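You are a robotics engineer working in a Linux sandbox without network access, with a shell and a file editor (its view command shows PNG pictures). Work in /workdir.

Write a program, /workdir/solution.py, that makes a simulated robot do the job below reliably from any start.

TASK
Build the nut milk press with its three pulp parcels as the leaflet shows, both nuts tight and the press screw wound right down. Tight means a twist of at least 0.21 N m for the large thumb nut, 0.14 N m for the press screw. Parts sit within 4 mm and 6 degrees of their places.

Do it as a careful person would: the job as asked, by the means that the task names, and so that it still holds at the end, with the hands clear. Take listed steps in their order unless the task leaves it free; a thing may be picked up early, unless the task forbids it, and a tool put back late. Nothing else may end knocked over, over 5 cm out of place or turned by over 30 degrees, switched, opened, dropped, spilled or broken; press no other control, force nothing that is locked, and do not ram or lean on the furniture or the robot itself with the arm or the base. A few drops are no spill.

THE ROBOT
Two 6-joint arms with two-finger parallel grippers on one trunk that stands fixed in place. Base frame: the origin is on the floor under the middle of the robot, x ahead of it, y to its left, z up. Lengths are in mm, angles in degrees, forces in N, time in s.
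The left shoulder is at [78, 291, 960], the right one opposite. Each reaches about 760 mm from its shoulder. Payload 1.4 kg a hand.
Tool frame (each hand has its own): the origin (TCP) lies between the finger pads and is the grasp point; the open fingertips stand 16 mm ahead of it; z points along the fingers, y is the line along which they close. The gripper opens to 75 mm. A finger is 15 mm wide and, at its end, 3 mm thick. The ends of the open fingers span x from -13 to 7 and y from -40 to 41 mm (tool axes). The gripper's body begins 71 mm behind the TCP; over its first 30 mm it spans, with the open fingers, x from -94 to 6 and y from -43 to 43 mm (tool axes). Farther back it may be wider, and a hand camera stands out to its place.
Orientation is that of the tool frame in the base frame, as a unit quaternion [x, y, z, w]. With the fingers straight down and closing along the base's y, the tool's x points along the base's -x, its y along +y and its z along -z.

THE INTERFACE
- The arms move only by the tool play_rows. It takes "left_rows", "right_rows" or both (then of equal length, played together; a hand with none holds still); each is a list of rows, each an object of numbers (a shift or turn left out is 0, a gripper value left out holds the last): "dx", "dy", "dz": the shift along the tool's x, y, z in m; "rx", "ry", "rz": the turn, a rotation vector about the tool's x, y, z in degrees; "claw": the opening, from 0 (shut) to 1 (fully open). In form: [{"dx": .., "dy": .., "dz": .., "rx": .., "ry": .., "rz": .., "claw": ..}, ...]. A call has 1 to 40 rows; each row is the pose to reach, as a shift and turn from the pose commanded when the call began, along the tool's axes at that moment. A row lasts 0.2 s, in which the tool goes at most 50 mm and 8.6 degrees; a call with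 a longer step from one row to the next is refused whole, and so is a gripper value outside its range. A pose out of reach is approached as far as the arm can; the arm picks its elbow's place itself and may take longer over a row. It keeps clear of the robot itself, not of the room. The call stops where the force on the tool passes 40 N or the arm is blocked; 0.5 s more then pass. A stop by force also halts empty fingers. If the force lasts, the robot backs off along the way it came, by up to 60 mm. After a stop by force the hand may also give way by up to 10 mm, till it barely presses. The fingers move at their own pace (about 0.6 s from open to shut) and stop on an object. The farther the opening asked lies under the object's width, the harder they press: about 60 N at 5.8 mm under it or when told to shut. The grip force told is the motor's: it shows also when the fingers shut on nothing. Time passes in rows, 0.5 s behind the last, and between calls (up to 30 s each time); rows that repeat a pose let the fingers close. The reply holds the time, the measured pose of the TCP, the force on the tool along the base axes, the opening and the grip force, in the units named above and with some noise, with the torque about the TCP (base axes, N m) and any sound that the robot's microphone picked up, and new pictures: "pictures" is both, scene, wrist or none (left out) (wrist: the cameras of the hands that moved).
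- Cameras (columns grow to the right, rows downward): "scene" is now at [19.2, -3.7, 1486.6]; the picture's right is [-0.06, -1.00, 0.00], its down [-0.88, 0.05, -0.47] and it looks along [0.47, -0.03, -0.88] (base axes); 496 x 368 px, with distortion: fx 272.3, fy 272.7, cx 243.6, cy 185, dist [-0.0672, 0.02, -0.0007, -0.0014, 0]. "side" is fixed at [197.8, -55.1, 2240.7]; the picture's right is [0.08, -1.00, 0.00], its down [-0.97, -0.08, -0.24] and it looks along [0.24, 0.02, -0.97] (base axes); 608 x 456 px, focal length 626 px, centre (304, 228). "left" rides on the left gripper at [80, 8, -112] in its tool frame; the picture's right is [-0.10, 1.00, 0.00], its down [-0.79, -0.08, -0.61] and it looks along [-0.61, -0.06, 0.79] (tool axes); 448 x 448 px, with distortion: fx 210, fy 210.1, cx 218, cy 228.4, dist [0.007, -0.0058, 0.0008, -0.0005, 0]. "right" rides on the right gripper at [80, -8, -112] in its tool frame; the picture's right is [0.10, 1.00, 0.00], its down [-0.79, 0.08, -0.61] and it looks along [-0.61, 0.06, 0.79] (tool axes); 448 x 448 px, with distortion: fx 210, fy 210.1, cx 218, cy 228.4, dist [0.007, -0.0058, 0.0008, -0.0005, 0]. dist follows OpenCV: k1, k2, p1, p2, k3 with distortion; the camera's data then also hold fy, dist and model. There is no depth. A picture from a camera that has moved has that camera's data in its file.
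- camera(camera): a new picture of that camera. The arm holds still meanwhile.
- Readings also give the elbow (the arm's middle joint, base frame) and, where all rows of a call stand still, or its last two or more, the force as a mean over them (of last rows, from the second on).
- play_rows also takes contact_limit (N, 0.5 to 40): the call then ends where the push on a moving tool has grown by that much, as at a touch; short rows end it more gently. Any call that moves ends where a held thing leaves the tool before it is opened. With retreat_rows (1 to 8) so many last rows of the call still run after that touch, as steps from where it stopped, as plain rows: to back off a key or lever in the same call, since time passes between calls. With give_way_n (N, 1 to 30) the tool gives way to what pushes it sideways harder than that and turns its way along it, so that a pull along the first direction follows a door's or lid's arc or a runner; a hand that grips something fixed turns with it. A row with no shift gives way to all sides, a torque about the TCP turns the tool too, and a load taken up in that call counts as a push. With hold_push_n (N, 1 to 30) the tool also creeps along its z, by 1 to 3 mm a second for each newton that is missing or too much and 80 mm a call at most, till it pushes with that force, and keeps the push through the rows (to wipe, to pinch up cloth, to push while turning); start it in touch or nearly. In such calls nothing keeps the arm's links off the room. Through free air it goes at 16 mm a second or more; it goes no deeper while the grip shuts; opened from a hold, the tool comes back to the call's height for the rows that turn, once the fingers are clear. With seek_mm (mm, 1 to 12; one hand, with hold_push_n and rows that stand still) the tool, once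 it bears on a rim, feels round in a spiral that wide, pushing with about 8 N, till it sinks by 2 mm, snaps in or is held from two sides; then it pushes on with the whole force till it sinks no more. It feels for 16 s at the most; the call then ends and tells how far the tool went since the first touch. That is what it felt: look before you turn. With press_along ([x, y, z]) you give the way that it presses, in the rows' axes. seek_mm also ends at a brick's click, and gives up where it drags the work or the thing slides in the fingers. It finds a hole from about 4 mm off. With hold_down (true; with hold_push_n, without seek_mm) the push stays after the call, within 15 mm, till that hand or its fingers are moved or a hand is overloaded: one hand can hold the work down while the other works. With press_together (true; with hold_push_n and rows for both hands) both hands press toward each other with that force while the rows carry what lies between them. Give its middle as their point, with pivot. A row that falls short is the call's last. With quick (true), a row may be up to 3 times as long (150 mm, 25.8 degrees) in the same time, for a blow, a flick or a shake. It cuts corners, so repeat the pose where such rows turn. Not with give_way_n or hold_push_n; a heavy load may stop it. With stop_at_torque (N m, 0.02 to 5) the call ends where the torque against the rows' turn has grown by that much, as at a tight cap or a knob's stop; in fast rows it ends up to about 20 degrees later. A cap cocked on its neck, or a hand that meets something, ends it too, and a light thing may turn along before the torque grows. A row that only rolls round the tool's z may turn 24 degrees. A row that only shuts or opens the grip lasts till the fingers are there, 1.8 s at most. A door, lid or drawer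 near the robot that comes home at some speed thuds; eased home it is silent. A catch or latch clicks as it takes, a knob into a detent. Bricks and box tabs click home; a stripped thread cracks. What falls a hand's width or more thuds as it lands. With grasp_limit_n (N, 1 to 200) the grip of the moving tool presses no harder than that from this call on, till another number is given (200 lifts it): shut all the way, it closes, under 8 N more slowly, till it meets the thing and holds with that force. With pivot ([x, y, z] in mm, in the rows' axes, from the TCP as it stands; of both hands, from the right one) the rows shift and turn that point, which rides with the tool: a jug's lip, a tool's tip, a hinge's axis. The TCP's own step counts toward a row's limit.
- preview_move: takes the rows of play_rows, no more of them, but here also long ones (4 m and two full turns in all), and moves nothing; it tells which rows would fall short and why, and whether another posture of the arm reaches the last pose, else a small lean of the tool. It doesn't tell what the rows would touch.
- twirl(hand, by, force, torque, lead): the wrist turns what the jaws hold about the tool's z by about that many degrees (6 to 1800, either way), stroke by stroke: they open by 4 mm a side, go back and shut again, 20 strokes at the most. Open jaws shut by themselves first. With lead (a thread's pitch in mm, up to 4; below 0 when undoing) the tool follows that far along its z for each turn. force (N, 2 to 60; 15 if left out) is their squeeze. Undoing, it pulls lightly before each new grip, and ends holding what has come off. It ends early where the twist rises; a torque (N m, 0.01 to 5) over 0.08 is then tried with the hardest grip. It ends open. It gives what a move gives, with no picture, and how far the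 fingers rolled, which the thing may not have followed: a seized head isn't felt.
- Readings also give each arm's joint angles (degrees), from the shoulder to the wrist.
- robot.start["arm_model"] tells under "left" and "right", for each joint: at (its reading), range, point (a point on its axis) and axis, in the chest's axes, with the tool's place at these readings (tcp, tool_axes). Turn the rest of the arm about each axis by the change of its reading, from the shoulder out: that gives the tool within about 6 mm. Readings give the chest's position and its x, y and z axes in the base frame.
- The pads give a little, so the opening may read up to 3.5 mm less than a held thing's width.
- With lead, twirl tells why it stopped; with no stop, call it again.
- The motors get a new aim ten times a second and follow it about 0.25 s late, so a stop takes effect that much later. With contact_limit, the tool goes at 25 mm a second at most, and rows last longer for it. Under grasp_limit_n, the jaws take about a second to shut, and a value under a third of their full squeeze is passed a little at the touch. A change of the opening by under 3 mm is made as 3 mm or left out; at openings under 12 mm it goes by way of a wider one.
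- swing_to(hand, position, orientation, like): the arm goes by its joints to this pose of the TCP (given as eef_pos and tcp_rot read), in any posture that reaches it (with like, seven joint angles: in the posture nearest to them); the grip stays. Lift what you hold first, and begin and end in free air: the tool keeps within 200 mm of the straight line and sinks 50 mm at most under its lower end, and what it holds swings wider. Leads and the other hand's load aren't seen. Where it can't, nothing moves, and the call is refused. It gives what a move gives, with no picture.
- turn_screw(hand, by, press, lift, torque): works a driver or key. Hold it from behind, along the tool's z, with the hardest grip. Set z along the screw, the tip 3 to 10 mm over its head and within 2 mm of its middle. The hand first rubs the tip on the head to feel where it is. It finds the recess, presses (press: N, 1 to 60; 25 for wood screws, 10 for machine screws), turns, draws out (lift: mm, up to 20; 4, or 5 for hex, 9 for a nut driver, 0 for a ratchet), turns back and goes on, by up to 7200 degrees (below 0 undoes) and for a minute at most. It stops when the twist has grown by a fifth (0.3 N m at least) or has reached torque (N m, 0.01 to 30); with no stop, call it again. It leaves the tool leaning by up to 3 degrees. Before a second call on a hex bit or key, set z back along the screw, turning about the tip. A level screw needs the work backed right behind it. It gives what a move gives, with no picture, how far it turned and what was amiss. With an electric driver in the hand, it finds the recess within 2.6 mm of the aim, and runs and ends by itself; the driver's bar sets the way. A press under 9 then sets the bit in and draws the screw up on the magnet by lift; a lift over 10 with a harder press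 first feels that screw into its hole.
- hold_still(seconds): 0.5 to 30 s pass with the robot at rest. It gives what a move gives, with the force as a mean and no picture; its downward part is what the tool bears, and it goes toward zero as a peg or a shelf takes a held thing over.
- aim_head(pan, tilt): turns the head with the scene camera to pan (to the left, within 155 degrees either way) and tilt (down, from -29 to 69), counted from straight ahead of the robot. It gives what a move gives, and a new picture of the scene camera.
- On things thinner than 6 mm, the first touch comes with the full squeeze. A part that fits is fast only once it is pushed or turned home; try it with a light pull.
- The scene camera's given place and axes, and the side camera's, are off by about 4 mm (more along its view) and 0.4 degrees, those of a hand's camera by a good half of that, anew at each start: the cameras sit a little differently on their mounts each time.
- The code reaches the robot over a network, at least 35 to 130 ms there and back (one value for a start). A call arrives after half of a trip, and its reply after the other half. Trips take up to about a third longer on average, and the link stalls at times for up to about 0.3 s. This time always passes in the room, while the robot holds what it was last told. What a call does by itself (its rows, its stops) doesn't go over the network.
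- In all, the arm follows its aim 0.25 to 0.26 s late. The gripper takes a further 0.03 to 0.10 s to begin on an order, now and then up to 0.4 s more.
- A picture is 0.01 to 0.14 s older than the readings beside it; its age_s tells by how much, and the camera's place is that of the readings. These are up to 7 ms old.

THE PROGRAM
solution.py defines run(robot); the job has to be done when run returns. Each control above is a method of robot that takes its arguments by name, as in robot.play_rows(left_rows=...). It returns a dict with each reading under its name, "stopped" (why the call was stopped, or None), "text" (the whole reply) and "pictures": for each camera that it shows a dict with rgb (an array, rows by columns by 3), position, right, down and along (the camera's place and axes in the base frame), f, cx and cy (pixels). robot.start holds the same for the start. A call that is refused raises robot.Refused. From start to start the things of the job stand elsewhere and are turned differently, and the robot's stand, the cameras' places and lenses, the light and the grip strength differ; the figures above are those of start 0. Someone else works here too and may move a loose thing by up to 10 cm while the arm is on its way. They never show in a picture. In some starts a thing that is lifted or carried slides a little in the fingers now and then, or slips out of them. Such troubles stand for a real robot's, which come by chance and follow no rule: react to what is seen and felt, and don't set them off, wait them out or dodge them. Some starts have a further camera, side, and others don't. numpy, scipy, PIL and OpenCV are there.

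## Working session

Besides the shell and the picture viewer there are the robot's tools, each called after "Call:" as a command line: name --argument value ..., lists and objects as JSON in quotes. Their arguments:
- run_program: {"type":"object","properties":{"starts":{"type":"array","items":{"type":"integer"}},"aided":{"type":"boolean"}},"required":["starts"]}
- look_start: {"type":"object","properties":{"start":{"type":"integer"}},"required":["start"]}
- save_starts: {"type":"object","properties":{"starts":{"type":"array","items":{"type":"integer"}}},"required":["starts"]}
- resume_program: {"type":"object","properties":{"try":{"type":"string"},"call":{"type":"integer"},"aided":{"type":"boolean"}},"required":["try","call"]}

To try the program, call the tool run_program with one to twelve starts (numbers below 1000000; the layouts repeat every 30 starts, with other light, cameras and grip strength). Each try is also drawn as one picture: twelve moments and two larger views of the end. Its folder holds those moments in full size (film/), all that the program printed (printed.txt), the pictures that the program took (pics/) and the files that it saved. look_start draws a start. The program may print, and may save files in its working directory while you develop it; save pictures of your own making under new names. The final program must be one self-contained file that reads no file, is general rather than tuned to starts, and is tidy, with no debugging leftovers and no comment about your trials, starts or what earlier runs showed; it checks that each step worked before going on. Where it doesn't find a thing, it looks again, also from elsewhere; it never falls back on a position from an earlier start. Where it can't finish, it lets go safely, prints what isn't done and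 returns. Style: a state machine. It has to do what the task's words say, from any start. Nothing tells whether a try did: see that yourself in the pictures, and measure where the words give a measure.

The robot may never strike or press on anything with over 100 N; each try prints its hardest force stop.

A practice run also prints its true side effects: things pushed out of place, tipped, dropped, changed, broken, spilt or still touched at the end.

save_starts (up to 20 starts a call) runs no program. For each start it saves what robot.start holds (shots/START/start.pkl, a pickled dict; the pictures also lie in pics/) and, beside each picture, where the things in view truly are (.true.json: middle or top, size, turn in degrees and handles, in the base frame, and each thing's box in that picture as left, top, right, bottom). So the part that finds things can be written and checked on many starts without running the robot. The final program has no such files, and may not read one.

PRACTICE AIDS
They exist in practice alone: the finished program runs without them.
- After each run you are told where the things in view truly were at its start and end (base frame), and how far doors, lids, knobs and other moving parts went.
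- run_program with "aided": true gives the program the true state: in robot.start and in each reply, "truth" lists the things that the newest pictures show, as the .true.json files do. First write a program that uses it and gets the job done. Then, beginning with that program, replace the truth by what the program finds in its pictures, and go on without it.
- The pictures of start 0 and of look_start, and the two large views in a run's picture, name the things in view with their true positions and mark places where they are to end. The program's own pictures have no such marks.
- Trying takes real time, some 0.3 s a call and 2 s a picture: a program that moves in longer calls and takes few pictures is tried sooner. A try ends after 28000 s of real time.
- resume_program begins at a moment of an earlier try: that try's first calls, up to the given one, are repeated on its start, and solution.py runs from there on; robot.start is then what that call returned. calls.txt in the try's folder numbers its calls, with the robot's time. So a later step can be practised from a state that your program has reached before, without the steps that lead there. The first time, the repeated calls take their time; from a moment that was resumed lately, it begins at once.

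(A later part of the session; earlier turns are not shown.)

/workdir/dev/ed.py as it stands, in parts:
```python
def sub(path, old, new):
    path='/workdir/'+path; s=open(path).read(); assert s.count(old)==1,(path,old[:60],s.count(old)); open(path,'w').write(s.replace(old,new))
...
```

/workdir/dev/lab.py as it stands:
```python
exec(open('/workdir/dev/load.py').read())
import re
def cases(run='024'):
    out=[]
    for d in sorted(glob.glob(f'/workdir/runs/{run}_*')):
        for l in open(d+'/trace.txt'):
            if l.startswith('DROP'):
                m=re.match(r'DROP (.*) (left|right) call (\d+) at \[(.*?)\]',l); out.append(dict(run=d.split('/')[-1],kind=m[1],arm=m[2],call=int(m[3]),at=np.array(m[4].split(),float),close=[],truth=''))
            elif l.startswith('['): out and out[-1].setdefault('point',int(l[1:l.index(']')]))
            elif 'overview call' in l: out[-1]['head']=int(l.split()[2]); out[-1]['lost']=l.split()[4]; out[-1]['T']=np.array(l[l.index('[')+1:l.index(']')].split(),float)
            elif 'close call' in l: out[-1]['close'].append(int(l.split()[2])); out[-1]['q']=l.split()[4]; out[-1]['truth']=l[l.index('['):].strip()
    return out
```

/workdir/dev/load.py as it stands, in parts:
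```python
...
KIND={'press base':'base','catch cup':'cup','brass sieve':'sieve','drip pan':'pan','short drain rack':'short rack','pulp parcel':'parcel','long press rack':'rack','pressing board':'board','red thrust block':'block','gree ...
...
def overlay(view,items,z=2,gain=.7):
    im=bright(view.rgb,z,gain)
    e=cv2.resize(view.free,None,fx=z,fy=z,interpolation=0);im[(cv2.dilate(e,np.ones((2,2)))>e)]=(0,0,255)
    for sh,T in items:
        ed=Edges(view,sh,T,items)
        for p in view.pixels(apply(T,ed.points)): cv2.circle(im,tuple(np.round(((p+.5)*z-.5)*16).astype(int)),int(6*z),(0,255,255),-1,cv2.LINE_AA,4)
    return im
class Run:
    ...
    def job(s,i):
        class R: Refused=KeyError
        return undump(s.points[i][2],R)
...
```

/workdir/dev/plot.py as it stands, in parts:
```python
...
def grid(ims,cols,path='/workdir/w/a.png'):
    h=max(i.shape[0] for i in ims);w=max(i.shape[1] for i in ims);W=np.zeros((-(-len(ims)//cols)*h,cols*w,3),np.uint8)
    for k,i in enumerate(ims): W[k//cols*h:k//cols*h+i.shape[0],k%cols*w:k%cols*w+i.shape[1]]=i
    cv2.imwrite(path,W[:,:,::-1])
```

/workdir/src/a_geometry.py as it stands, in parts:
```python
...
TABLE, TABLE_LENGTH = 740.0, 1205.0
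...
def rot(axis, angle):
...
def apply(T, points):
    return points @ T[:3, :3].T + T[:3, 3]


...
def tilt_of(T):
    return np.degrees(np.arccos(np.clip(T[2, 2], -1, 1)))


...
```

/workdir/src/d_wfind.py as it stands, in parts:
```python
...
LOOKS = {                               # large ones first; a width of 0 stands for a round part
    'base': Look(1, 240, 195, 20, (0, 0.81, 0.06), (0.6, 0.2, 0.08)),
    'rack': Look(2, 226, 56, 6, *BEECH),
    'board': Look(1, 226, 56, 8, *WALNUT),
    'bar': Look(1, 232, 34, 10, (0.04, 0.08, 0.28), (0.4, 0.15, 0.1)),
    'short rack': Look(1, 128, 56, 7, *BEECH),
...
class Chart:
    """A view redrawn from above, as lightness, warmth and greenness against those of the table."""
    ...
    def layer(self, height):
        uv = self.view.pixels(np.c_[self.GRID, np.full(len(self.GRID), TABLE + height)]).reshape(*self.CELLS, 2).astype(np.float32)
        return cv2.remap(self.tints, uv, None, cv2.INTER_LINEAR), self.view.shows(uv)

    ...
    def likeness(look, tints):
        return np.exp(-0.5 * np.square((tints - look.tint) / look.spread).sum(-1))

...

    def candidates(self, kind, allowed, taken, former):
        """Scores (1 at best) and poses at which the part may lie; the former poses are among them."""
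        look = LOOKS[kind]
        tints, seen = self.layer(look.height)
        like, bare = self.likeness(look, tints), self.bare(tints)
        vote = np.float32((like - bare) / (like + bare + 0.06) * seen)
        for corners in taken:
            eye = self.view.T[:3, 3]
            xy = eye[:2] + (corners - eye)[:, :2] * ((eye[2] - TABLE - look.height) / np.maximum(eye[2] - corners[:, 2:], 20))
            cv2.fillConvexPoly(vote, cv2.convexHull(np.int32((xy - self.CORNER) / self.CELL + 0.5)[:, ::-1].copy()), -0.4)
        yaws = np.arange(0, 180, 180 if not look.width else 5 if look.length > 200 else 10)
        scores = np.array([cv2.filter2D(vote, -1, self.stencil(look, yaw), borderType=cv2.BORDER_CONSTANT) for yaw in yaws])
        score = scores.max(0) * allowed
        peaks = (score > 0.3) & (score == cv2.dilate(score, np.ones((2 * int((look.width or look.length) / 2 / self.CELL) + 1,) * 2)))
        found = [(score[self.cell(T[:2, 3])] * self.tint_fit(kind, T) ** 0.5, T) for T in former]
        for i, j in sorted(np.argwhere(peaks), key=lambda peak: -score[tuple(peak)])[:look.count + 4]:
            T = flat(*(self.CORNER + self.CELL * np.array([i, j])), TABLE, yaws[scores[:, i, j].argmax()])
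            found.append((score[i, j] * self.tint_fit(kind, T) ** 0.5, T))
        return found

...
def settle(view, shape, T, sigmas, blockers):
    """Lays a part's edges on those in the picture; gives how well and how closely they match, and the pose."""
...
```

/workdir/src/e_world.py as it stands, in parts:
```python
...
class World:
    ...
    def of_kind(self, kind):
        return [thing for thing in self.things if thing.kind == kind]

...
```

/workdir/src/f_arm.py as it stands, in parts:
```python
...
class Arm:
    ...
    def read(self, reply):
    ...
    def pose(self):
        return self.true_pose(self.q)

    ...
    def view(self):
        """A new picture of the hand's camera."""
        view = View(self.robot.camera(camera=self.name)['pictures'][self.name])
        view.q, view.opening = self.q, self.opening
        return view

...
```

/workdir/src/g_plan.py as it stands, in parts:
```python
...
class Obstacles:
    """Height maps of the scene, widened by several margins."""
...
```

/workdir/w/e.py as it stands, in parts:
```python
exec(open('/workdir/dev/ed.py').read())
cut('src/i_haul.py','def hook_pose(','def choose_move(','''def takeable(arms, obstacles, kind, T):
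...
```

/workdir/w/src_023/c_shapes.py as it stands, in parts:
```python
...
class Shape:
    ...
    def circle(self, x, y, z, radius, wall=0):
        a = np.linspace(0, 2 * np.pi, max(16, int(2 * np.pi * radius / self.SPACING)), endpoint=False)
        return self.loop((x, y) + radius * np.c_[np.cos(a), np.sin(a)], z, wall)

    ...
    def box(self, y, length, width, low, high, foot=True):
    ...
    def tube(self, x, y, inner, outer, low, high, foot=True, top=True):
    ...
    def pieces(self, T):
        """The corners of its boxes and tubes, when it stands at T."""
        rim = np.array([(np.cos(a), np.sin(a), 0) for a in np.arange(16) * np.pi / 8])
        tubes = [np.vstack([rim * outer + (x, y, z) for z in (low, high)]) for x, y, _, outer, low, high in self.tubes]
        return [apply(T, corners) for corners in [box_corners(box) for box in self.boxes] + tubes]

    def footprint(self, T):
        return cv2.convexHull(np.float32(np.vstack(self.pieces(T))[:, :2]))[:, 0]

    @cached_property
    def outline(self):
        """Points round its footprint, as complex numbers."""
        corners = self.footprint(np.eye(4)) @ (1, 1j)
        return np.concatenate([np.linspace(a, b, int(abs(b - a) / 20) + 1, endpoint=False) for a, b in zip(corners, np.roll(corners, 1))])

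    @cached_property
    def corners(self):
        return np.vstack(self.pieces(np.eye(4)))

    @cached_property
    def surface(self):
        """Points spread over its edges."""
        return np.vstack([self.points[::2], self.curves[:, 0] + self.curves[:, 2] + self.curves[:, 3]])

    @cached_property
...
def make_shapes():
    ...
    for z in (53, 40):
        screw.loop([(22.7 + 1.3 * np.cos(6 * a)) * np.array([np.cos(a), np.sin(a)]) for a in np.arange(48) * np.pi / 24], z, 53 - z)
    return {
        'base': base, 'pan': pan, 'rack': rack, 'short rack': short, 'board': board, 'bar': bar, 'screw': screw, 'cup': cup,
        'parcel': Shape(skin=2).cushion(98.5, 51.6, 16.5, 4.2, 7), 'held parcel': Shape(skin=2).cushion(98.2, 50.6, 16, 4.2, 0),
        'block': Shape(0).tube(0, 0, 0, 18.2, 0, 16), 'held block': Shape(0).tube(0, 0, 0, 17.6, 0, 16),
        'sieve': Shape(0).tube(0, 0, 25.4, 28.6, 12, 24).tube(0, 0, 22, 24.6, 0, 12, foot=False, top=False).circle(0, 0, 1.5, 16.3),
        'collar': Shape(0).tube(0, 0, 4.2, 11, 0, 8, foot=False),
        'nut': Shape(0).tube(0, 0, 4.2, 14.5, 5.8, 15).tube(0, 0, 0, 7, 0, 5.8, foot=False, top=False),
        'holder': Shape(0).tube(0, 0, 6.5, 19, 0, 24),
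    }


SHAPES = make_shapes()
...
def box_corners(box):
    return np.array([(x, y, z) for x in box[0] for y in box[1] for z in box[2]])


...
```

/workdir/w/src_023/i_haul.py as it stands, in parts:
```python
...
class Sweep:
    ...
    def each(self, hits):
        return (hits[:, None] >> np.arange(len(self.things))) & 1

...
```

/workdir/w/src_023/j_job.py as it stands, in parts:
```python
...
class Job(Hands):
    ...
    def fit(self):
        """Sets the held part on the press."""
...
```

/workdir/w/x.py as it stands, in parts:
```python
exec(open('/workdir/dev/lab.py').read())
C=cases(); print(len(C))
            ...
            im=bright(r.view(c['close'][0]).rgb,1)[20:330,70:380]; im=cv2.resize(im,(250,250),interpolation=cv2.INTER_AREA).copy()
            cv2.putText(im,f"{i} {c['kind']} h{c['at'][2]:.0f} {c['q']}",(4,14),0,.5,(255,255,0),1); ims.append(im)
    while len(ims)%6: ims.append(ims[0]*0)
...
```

View /workdir/w/a.png

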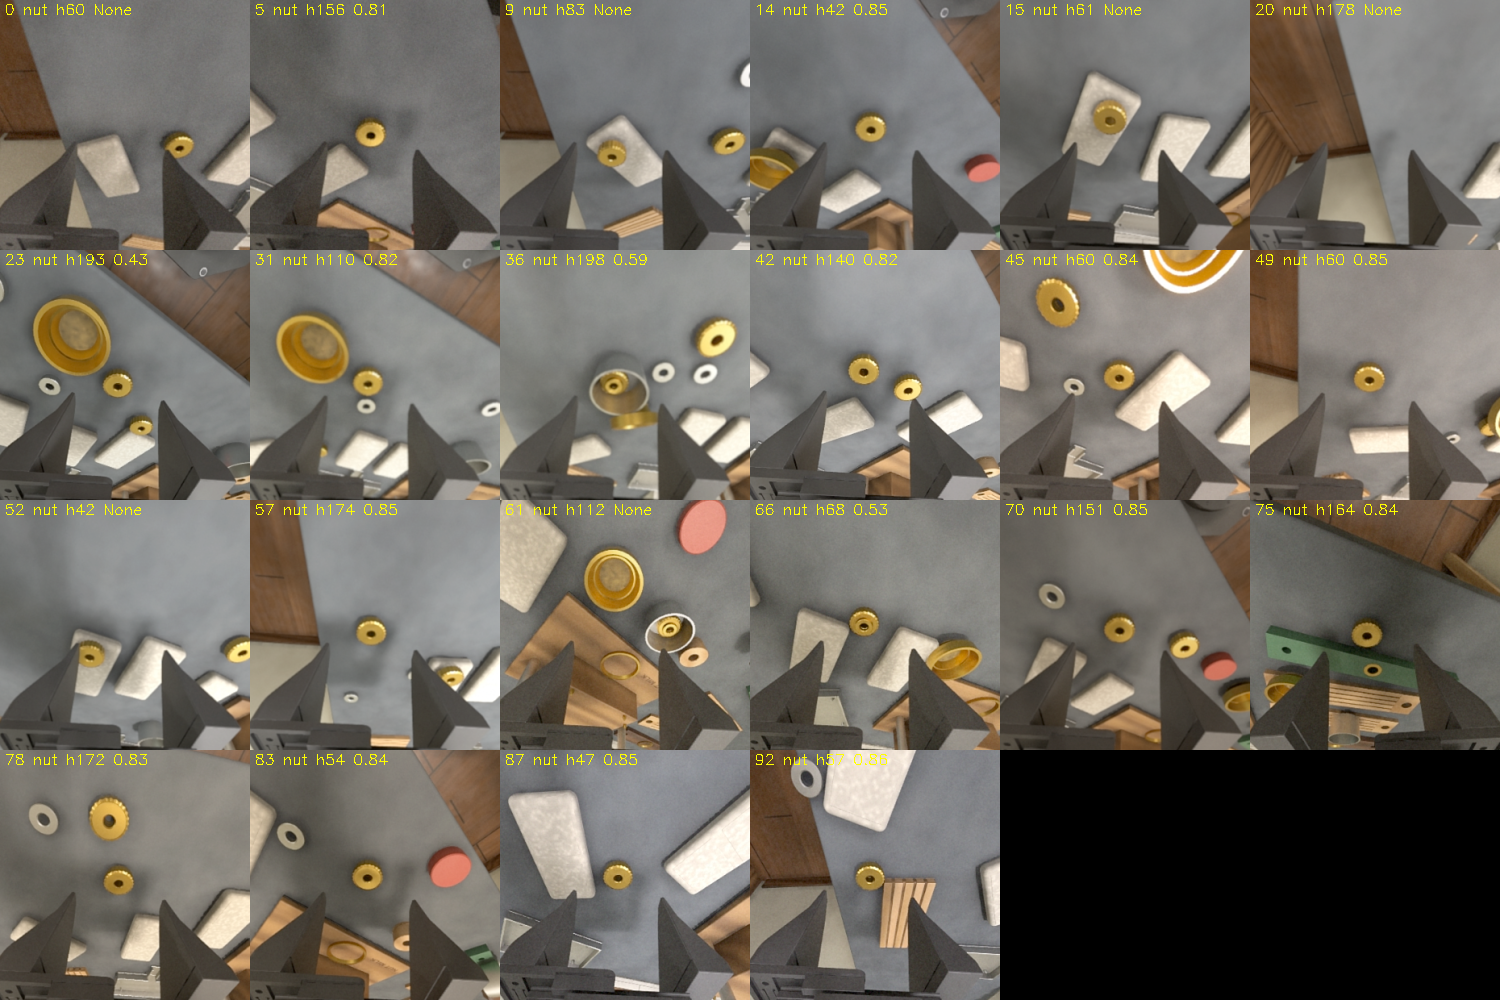

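View /workdir/w/b.png

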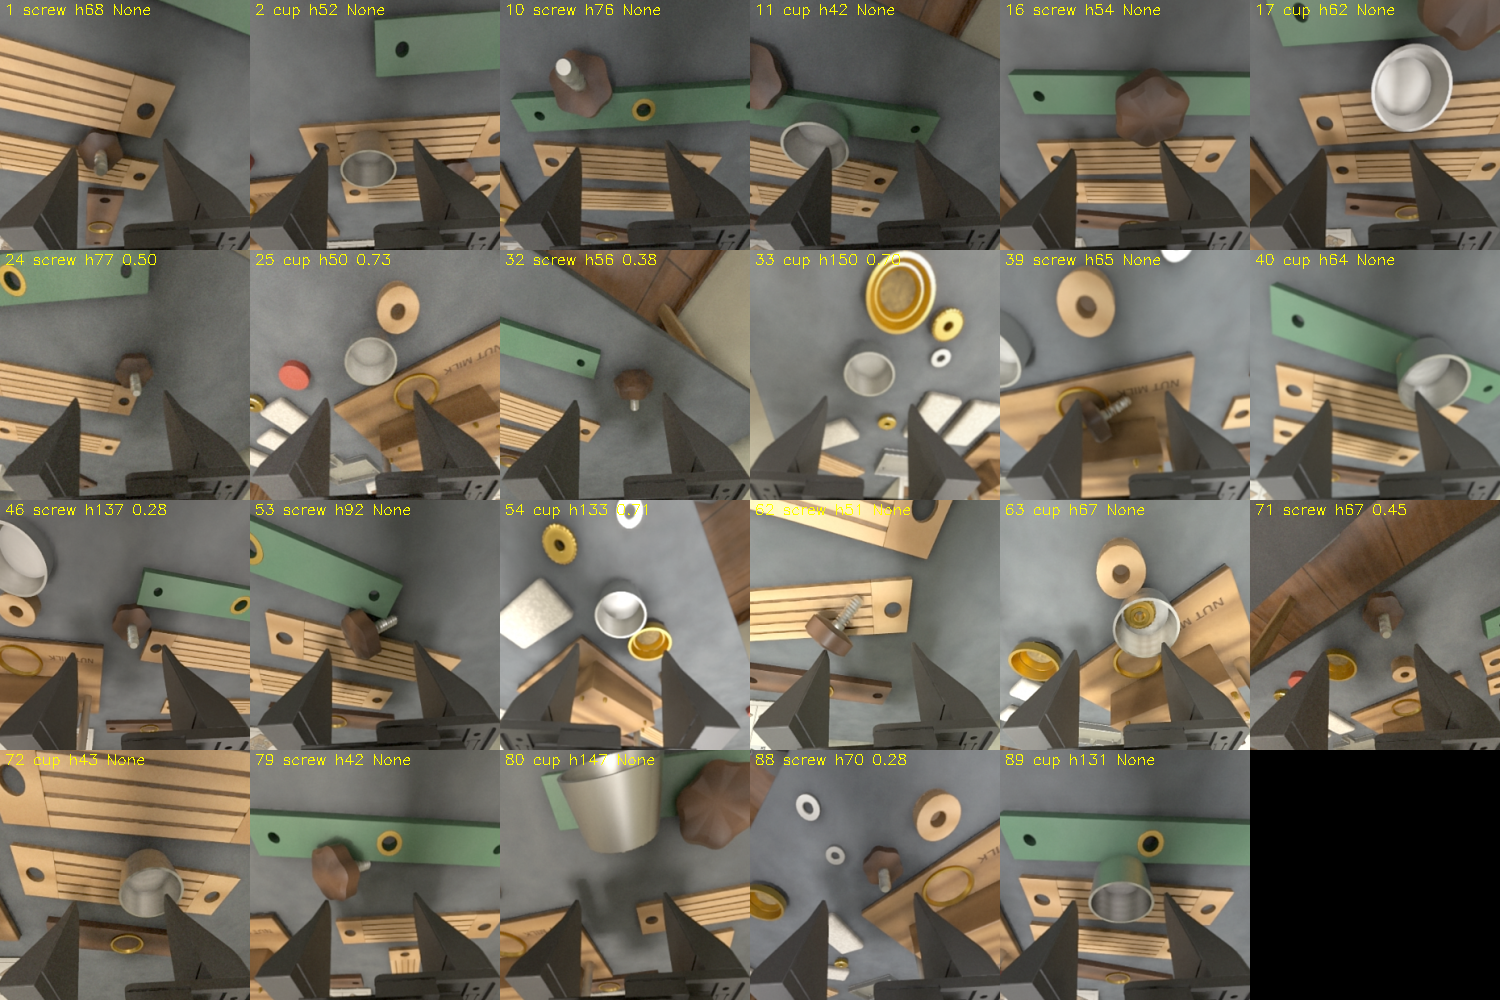

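View /workdir/w/d.png

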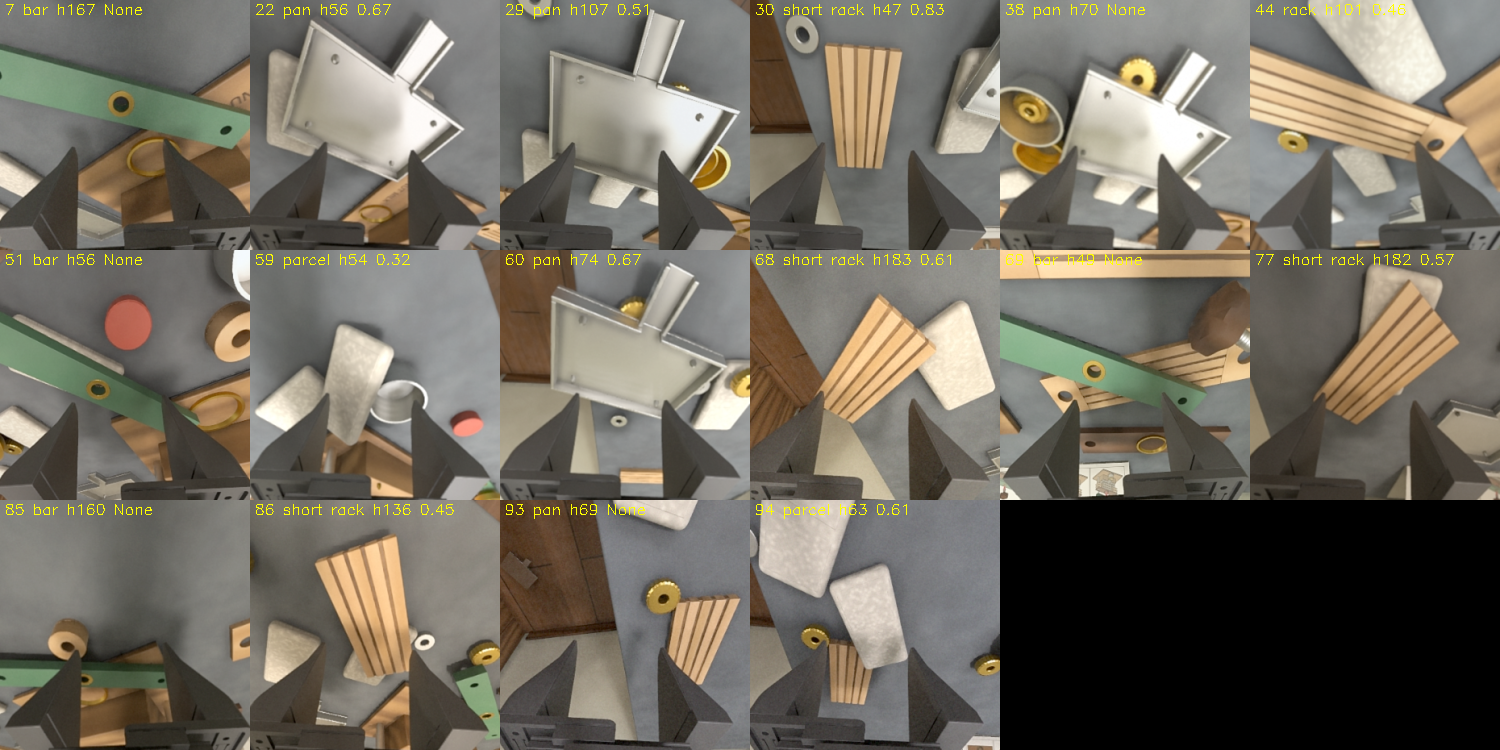

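```bash
cd /workdir && export OMP_NUM_THREADS=1 OPENBLAS_NUM_THREADS=1 && python - <<'E'
exec(open('/workdir/dev/ed.py').read())
sub('src/d_wfind.py','''    def candidates(self, kind, allowed, taken, former):
        """Scores (1 at best) and poses at which the part may lie; the former poses are among them."""
        look = LOOKS[kind]
        tints, seen = self.layer(look.height)
        like, bare = self.likeness(look, tints), self.bare(tints)
''','''    def candidates(self, kind, allowed, taken, former=(), lift=None):
        """Scores (1 at best) and poses at which the part may lie, among them the former ones. With lift, it may lie on others."""
        look, height = LOOKS[kind], LOOKS[kind].height + (lift or 0)
        tints, seen = self.layer(height)
        like, bare = self.likeness(look, tints), np.maximum(self.bare(tints), 0.15 * (lift is not None))
''')
sub('src/d_wfind.py','((eye[2] - TABLE - look.height) / np.maximum','((eye[2] - TABLE - height) / np.maximum')
sub('src/d_wfind.py','np.array([i, j])), TABLE, yaws','np.array([i, j])), TABLE + (lift or 0), yaws')
sub('src/c_shapes.py',""".tube(0, 0, 0, 7, 0, 5.8, foot=False, top=False),""",""".tube(0, 0, 0, 7, 0, 5.8, foot=False, top=False).circle(0, 0, 0, 4.2).circle(0, 0, 0, 7),""")
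sub('src/c_shapes.py','''    @cached_property
    def size(self):''','''    @cached_property
    def body(self):
        """Points spread over the tops and bottoms of its solids."""
        faces = [box_corners([np.linspace(*span, 12) for span in box[:2]] + [box[2]]) for box in self.boxes]
        return np.vstack(faces + [self.corners * (share, share, 1) for share in (1, 0.5)])

    @cached_property
    def size(self):''')
E
cat > src/i_litter.py <<'E'


# ------------------------------------------------------------------ parts that have fallen

# The angles from upright, other than none, at which a round part comes to rest.
RESTS = {'nut': (38, 90, 180), 'screw': (65, 180), 'cup': (86, 180), 'sieve': (180,), 'collar': (90,), 'block': (90,)}
LEANS = [rot('x', across) @ rot('y', along) for across in (0, 8, -8, 16, -16, 26, -26) for along in (0, 4, -4, 8, -8, 14, -14, 22, -22)]
LOOSE = np.array([3.0, 3, 3, 4, 4, 3])


def lowered(obstacles, kind, R, point, eye):
    """The pose, turned by R, in which a part that is seen at this point bears on what lies under it."""
    shape, middle = SHAPES[kind], R @ (0, 0, LOOKS[kind].height)
    body = shape.body @ R.T - middle
    heights = TABLE - body[:, 2].min() - shape.skin + np.r_[0:40:2, 40:220:6]
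    places = eye + np.outer((heights - eye[2]) / (point - eye)[2], point - eye)
    points = places[:, None] + body
    room = (points[..., 2] - obstacles.heights(points.reshape(-1, 3), 0).reshape(len(places), -1)).min(1)
    return pose(R, places[np.argmax(room > -shape.skin - 1)] - middle)


def resting_poses(obstacles, kind, T, eye):
    """The poses in which a part may have come to rest that is seen as if it stood at T."""
    point, poses = apply(T, np.array([0, 0, LOOKS[kind].height])), []
    for yaw in {'pan': (0, 180), 'screw': (0, 30)}.get(kind, (0,)):
        R = T[:3, :3] @ rot('z', yaw)
        leaning = [lowered(obstacles, kind, R @ lean, point, eye) for lean in LEANS[:1 if kind == 'screw' else None]]
        leaning.sort(key=lambda U: apply(U, SHAPES[kind].corners.mean(0))[2])
        poses += leaning[:4] + [pose(R, eye + (point - eye) * (eye[2] - TABLE - LOOKS[kind].height) / (eye - point)[2] - (0, 0, LOOKS[kind].height))]
    return poses + [lowered(obstacles, kind, rot('z', yaw) @ rot('y', angle), point, eye)
                    for angle in RESTS.get(kind, ()) for yaw in range(0, 360 if angle < 180 else 60, 30)]


def find_fallen(world, view, thing, within):
    """Fits a part in all ways in which it may lie within this distance of its last place; gives merits and poses, the best first."""
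    kind, chart, obstacles = thing.kind, Chart(view, world.table), Obstacles(world, [thing])
    blockers = [(other.shape, other.place) for other in world.known if other is not thing]
    alike = [piece for other in world.known if other is not thing and Chart.likeness(LOOKS[kind], LOOKS[other.kind].tint) > 0.3
             for piece in other.shape.pieces(other.place)]
    near = (np.linalg.norm(Chart.GRID - thing.T[:2, 3], axis=1) < within).reshape(Chart.CELLS)
    lift, found = apply(thing.T, thing.shape.corners)[:, 2].min() - TABLE, []
    for score, T in sorted(chart.candidates(kind, near, alike, lift=lift) if chart.usable else [], key=lambda each: -each[0])[:3]:
        fits = []
        for start in resting_poses(obstacles, kind, T, view.T[:3, 3]):
            fits.append(settle(view, thing.shape, start, LOOSE * (1, 1, 1, 1 + 2 * (30 < tilt_of(start) < 150), 1, 1), blockers))
        quality, closeness, T = max(fits, key=lambda fit: fit[1])
        found.append((score, quality, closeness, T))
    return sorted(found, key=lambda each: -each[0] * each[2] ** 2)
E
cat > dev/fallbench.py <<'E'
exec(open('/workdir/dev/lab.py').read())
C=cases(sys.argv[1]); kinds=sys.argv[2].split(',')
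runs={}; ims=[]
for i,c in enumerate(C):
    if not c['close'] or not (c['kind'] in kinds or str(i) in kinds or 'all' in kinds): continue
    if c['run'] not in runs: runs={c['run']:Run(c['run'])}
    r=runs[c['run']]; J=r.job(c['point']); w=J.world
    th=min([t for t in w.of_kind(c['kind']) if t.lost],key=lambda t:np.linalg.norm(t.T[:2,3]-c['at'][:2]))
    tr=[t for k in c['close']+[c['head']] for t in r.calls[k][2]['truth'] if KIND.get(t['name'],t['name'].split()[-1])==c['kind'] and all(np.linalg.norm(o.T[:2,3]-t['centre'][:2])>8 for o in w.known if o.kind==c['kind'])]
    line=f"{i:2d} {c['kind']:10s} true "+(f"{tr[0]['centre']} {tr[0]['tilt']:3d}" if tr else ' '*25)
    for k in c['close'][:2]:
        v=r.view(k); t0=time.time(); f=find_fallen(w,v,th,200)
        if f:
            s,q,cl,T=f[0]; cen=apply(T,(th.shape.corners.max(0)+th.shape.corners.min(0))/2)
            line+=f" | s{s:.2f} q{q:.2f} c{cl:.2f} tilt {tilt_of(T):3.0f} "+(str((cen-tr[0]['centre']).round().astype(int)) if tr else str(cen.round()))+(f" 2nd {f[1][0]:.2f}/{f[1][2]:.2f}" if f[1:] else '')
        else: line+=' | none'
        if k==c['close'][0]:
            im=overlay(v,[(th.shape,f[0][3])] if f else [],1)[20:330,70:380]; im=cv2.resize(im,(250,250),interpolation=cv2.INTER_AREA).copy(); cv2.putText(im,f"{i} {c['kind']}",(4,14),0,.5,(255,255,0),1); ims.append(im)
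    print(line,f'{time.time()-t0:.1f}s',flush=True)
grid(ims,6)
E
(python dev/fallbench.py 024 nut,screw > w/o1.txt 2>&1 & python dev/fallbench.py 024 "cup,sieve,parcel,short rack,rack,board,bar,pan" > w/o2.txt 2>&1; wait); cat w/o1.txt w/o2.txt
```

```text
 0 nut        true                           | none | none 0.1s
 1 screw      true                           | none | none 0.1s
 5 nut        true [305.0, -90.0, 747.0]   0 | s0.61 q0.83 c0.67 tilt   2 [ 1  0 -2] | s0.70 q0.81 c0.72 tilt   2 [-1  0  1] 0.6s
 9 nut        true [468.0, -346.0, 763.0]   0 | s0.51 q0.82 c0.74 tilt   1 [ 2 -1  2] | s0.52 q0.82 c0.71 tilt   1 [4 0 0] 0.6s
10 screw      true                           | s0.28 q0.49 c0.38 tilt   3 [356. 342. 769.] | s0.31 q0.55 c0.41 tilt 174 [362. 337. 778.] 0.5s
14 nut        true [468.0, -346.0, 763.0]   0 | s0.66 q0.84 c0.72 tilt   3 [-89 261 -19] 2nd 0.29/0.53 | s0.68 q0.86 c0.79 tilt   0 [-90 259 -17] 2nd 0.32/0.57 0.9s
15 nut        true [461.0, -246.0, 763.0]   0 | s0.60 q0.83 c0.76 tilt   1 [4 5 2] | s0.48 q0.83 c0.75 tilt   1 [3 5 2] 0.7s
16 screw      true                           | s0.42 q0.80 c0.76 tilt   0 [398. 367. 779.] | s0.48 q0.78 c0.73 tilt   0 [398. 366. 779.] 0.6s
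20 nut        true [461.0, -246.0, 763.0]   0 | s0.43 q0.82 c0.73 tilt   3 [ 8  8 -3] | none 0.2s
23 nut        true [354.0, -155.0, 747.0]   0 | s0.51 q0.84 c0.72 tilt   2 [41 60 -1] 2nd 0.44/0.75 | s0.49 q0.83 c0.78 tilt   2 [38 59  2] 2nd 0.47/0.76 1.2s
24 screw      true                           | s0.37 q0.76 c0.54 tilt 178 [415. 472. 766.] | s0.28 q0.74 c0.59 tilt 178 [415. 472. 767.] 0.6s
31 nut        true                           | s0.60 q0.85 c0.75 tilt   2 [ 366. -194.  746.] | s0.66 q0.84 c0.73 tilt   1 [ 365. -194.  748.] 0.8s
32 screw      true                           | s0.55 q0.61 c0.48 tilt  62 [351. 532. 753.] 2nd 0.30/0.40 | s0.44 q0.59 c0.45 tilt  66 [359. 528. 754.] 2nd 0.31/0.38 1.3s
36 nut        true [429.0, -271.0, 751.0] 180 | s0.47 q0.71 c0.54 tilt   6 [ 2  1 -1] | s0.41 q0.69 c0.55 tilt   3 [-3  2 -2] 2nd 0.30/0.55 1.2s
39 screw      true                           | none | none 0.1s
42 nut        true                           | s0.67 q0.85 c0.78 tilt   2 [399. -61. 747.] | s0.66 q0.85 c0.76 tilt   3 [397. -61. 750.] 0.6s
45 nut        true [430.0, -68.0, 747.0]   0 | s0.62 q0.85 c0.78 tilt   1 [0 5 1] | s0.63 q0.86 c0.80 tilt   1 [0 6 1] 0.8s
46 screw      true                           | s0.38 q0.74 c0.52 tilt 178 [421. 378. 765.] 2nd 0.25/0.58 | s0.31 q0.71 c0.58 tilt 178 [421. 377. 766.] 0.7s
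49 nut        true [430.0, -68.0, 747.0]   0 | s0.62 q0.85 c0.77 tilt   1 [ -24 -169    2] | s0.61 q0.86 c0.83 tilt   2 [ -23 -169    1] 0.7s
52 nut        true                           | s0.44 q0.85 c0.79 tilt   1 [ 452. -206.  764.] | s0.54 q0.84 c0.77 tilt   1 [ 452. -207.  764.] 0.7s
53 screw      true                           | none | none 0.1s
57 nut        true [407.0, -305.0, 747.0]   0 | s0.68 q0.83 c0.71 tilt   2 [-3 -1  2] | s0.68 q0.85 c0.77 tilt   2 [-1 -1  1] 2nd 0.35/0.72 1.3s
61 nut        true [339.0, -252.0, 747.0]   0 | s0.39 q0.77 c0.59 tilt  16 [  9 288   0] | s0.43 q0.75 c0.60 tilt   2 [  0 282  26] 0.8s
62 screw      true                           | s0.31 q0.70 c0.52 tilt  63 [500. 389. 763.] | none 0.1s
66 nut        true [381.0, -195.0, 747.0] 180 | s0.63 q0.83 c0.72 tilt   1 [-5  5 -6] | s0.62 q0.83 c0.71 tilt   1 [-6  6 -5] 0.6s
70 nut        true                           | s0.64 q0.85 c0.76 tilt   3 [327. -90. 746.] | s0.65 q0.85 c0.75 tilt   2 [325. -90. 749.] 0.6s
71 screw      true                           | s0.29 q0.73 c0.55 tilt 179 [257. 216. 765.] 2nd 0.25/0.50 | s0.33 q0.70 c0.49 tilt 177 [255. 217. 768.] 0.5s
75 nut        true [302.0, 402.0, 747.0]   0 | s0.58 q0.85 c0.73 tilt   1 [2 6 1] 2nd 0.32/0.63 | s0.59 q0.84 c0.73 tilt   1 [2 7 1] 2nd 0.25/0.62 1.0s
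78 nut        true [437.0, -275.0, 747.0]   0 | s0.65 q0.85 c0.77 tilt   1 [ 2 -5  0] | s0.66 q0.85 c0.77 tilt   2 [ 2 -5  1] 0.6s
79 screw      true                           | s0.48 q0.54 c0.40 tilt  64 [457. 263. 758.] | s0.20 q0.58 c0.44 tilt  64 [431. 297. 771.] 0.6s
83 nut        true                           | s0.65 q0.84 c0.73 tilt   2 [426. -21. 746.] | s0.67 q0.85 c0.76 tilt   2 [425. -22. 748.] 0.7s
87 nut        true                           | s0.67 q0.85 c0.74 tilt   3 [ 484. -150.  747.] | s0.68 q0.86 c0.80 tilt   2 [ 483. -149.  749.] 0.7s
88 screw      true                           | s0.41 q0.76 c0.62 tilt 178 [370.  73. 766.] 2nd 0.34/0.43 | s0.37 q0.73 c0.60 tilt 177 [369.  74. 768.] 2nd 0.25/0.47 1.0s
92 nut        true [456.0, -368.0, 747.0]   0 | s0.62 q0.85 c0.77 tilt   1 [2 2 1] | s0.64 q0.86 c0.82 tilt   4 [2 1 0] 0.7s
 2 cup        true [384.0, 302.0, 766.0]   0 | none | none 0.1s
 3 sieve      true [192.0, -406.0, 12.0]   0 | none | none 0.1s
 7 bar        true [382.0, 104.0, 757.0]   5 | s0.50 q0.79 c0.68 tilt   5 [1 0 1] 2nd 0.50/0.45 | s0.43 q0.53 c0.47 tilt   8 [12 13 13] 0.7s
11 cup        true [384.0, 389.0, 772.0]   0 | none | none 0.1s
12 sieve      true [472.0, -143.0, 768.0]   0 | s0.28 q0.55 c0.41 tilt   1 [  4   1 -17] | s0.31 q0.58 c0.38 tilt   5 [  4   2 -15] 0.3s
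17 cup        true [452.0, 340.0, 765.0]  18 | s0.38 q0.70 c0.52 tilt  17 [ 7 10 -4] | s0.46 q0.82 c0.75 tilt  18 [5 8 0] 0.5s
18 sieve      true [422.0, 239.0, 761.0]  36 | s0.35 q0.76 c0.64 tilt  36 [5 9 0] | s0.33 q0.77 c0.66 tilt  36 [ 5  9 -1] 0.3s
22 pan        true [444.0, -101.0, 764.0]   0 | none | none 0.2s
25 cup        true [429.0, 94.0, 758.0]   0 | s0.45 q0.79 c0.64 tilt   4 [0 0 1] | s0.52 q0.77 c0.64 tilt   2 [-1  1  2] 0.5s
26 sieve      true [396.0, -98.0, 768.0]   2 | none | none 0.1s
29 pan        true [372.0, -185.0, 767.0]  16 | none | none 0.2s
30 short rack true [503.0, -357.0, 745.0]   0 | s0.66 q0.86 c0.84 tilt   1 [1 4 0] | s0.63 q0.86 c0.84 tilt   1 [ 1  2 -2] 0.5s
33 cup        true [426.0, -262.0, 758.0]   0 | s0.45 q0.73 c0.58 tilt   4 [ 3  1 -2] | s0.51 q0.71 c0.53 tilt   5 [ 3 -1 -2] 0.6s
34 sieve      true [466.0, -240.0, 761.0]  35 | s0.50 q0.47 c0.31 tilt 176 [15  9 -6] | s0.44 q0.54 c0.40 tilt  33 [-10  10  19] 0.3s
38 pan        true [399.0, -163.0, 764.0]   5 | none | none 0.3s
40 cup        true [406.0, 513.0, 772.0]   0 | none | none 0.1s
44 rack       true [409.0, 9.0, 760.0]   1 | s0.41 q0.73 c0.68 tilt   1 [12  2  0] | s0.41 q0.67 c0.62 tilt   0 [13  4  1] 0.8s
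47 sieve      true [400.0, -75.0, 760.0]  29 | s0.21 q0.70 c0.55 tilt 171 [-4  7 11] | s0.17 q0.65 c0.47 tilt   2 [-5  6 -7] 0.3s
51 bar        true [389.0, 121.0, 764.0]   1 | s0.30 q0.81 c0.75 tilt   1 [0 8 1] | s0.24 q0.61 c0.46 tilt   1 [17 21  5] 0.8s
54 cup        true [389.0, 26.0, 758.0]   0 | s0.18 q0.69 c0.55 tilt   4 [ 1  4 -3] | s0.33 q0.72 c0.63 tilt   1 [-1  2  1] 0.6s
55 sieve      true [413.0, 410.0, 766.0]   0 | none | none 0.1s
59 parcel     true [414.0, -14.0, 771.0]  42 | none | none 0.3s
60 pan        true [436.0, -314.0, 760.0]  10 | none | none 0.2s
63 cup        true [399.0, 81.0, 770.0]   9 | none | none 0.1s
64 sieve      true [380.0, -85.0, 754.0]   5 | none | s0.18 q0.62 c0.43 tilt   5 [-10   5   3] 0.4s
68 short rack true [350.0, -420.0, 753.0]  10 | s0.52 q0.84 c0.79 tilt  10 [-7  8  1] | s0.61 q0.76 c0.67 tilt   9 [-10  13   3] 0.6s
69 bar        true [510.0, 281.0, 755.0]   6 | s0.42 q0.62 c0.55 tilt   6 [-3 21  1] | s0.36 q0.62 c0.56 tilt   5 [-3 22  1] 0.8s
72 cup        true [486.0, 425.0, 766.0]   0 | none | none 0.1s
73 sieve      true [397.0, 319.0, 769.0]  78 | none | s0.30 q0.53 c0.37 tilt  25 [-14  14  -5] 0.3s
77 short rack true [532.0, -235.0, 761.0]   0 | s0.45 q0.86 c0.83 tilt   0 [-2 -1  0] | s0.41 q0.65 c0.59 tilt   1 [ 18  -9 -18] 0.6s
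80 cup        true [407.0, 255.0, 779.0]  87 | s0.33 q0.74 c0.61 tilt  87 [ 6 -1 -1] | s0.25 q0.70 c0.56 tilt  85 [ 5 -4  0] 0.7s
81 sieve      true [488.0, -454.0, 752.0] 180 | s0.43 q0.62 c0.43 tilt 177 [ 5 -9 -3] | s0.36 q0.63 c0.50 tilt   1 [-2 -6 -5] 0.3s
85 bar        true [504.0, 77.0, 761.0]   0 | s0.27 q0.70 c0.60 tilt   2 [ -8 -21   2] | s0.25 q0.66 c0.61 tilt   0 [13 10  0] 0.9s
86 short rack true [438.0, -150.0, 761.0]   0 | s0.47 q0.83 c0.79 tilt   0 [ 1 -7  3] | s0.43 q0.86 c0.83 tilt   1 [ 3 -5  1] 0.6s
89 cup        true [388.0, 367.0, 769.0]   9 | none | none 0.1s
90 sieve      true [442.0, -128.0, 760.0]  30 | s0.24 q0.67 c0.53 tilt  25 [-1  0  5] | s0.25 q0.82 c0.77 tilt  29 [4 3 0] 0.3s
93 pan        true [590.0, -911.0, 8.0] 180 | none | none 0.3s
94 parcel     true [434.0, -305.0, 754.0]   7 | s0.56 q0.85 c0.80 tilt   6 [3 3 0] | s0.71 q0.84 c0.79 tilt   6 [3 3 1] 0.4s
```

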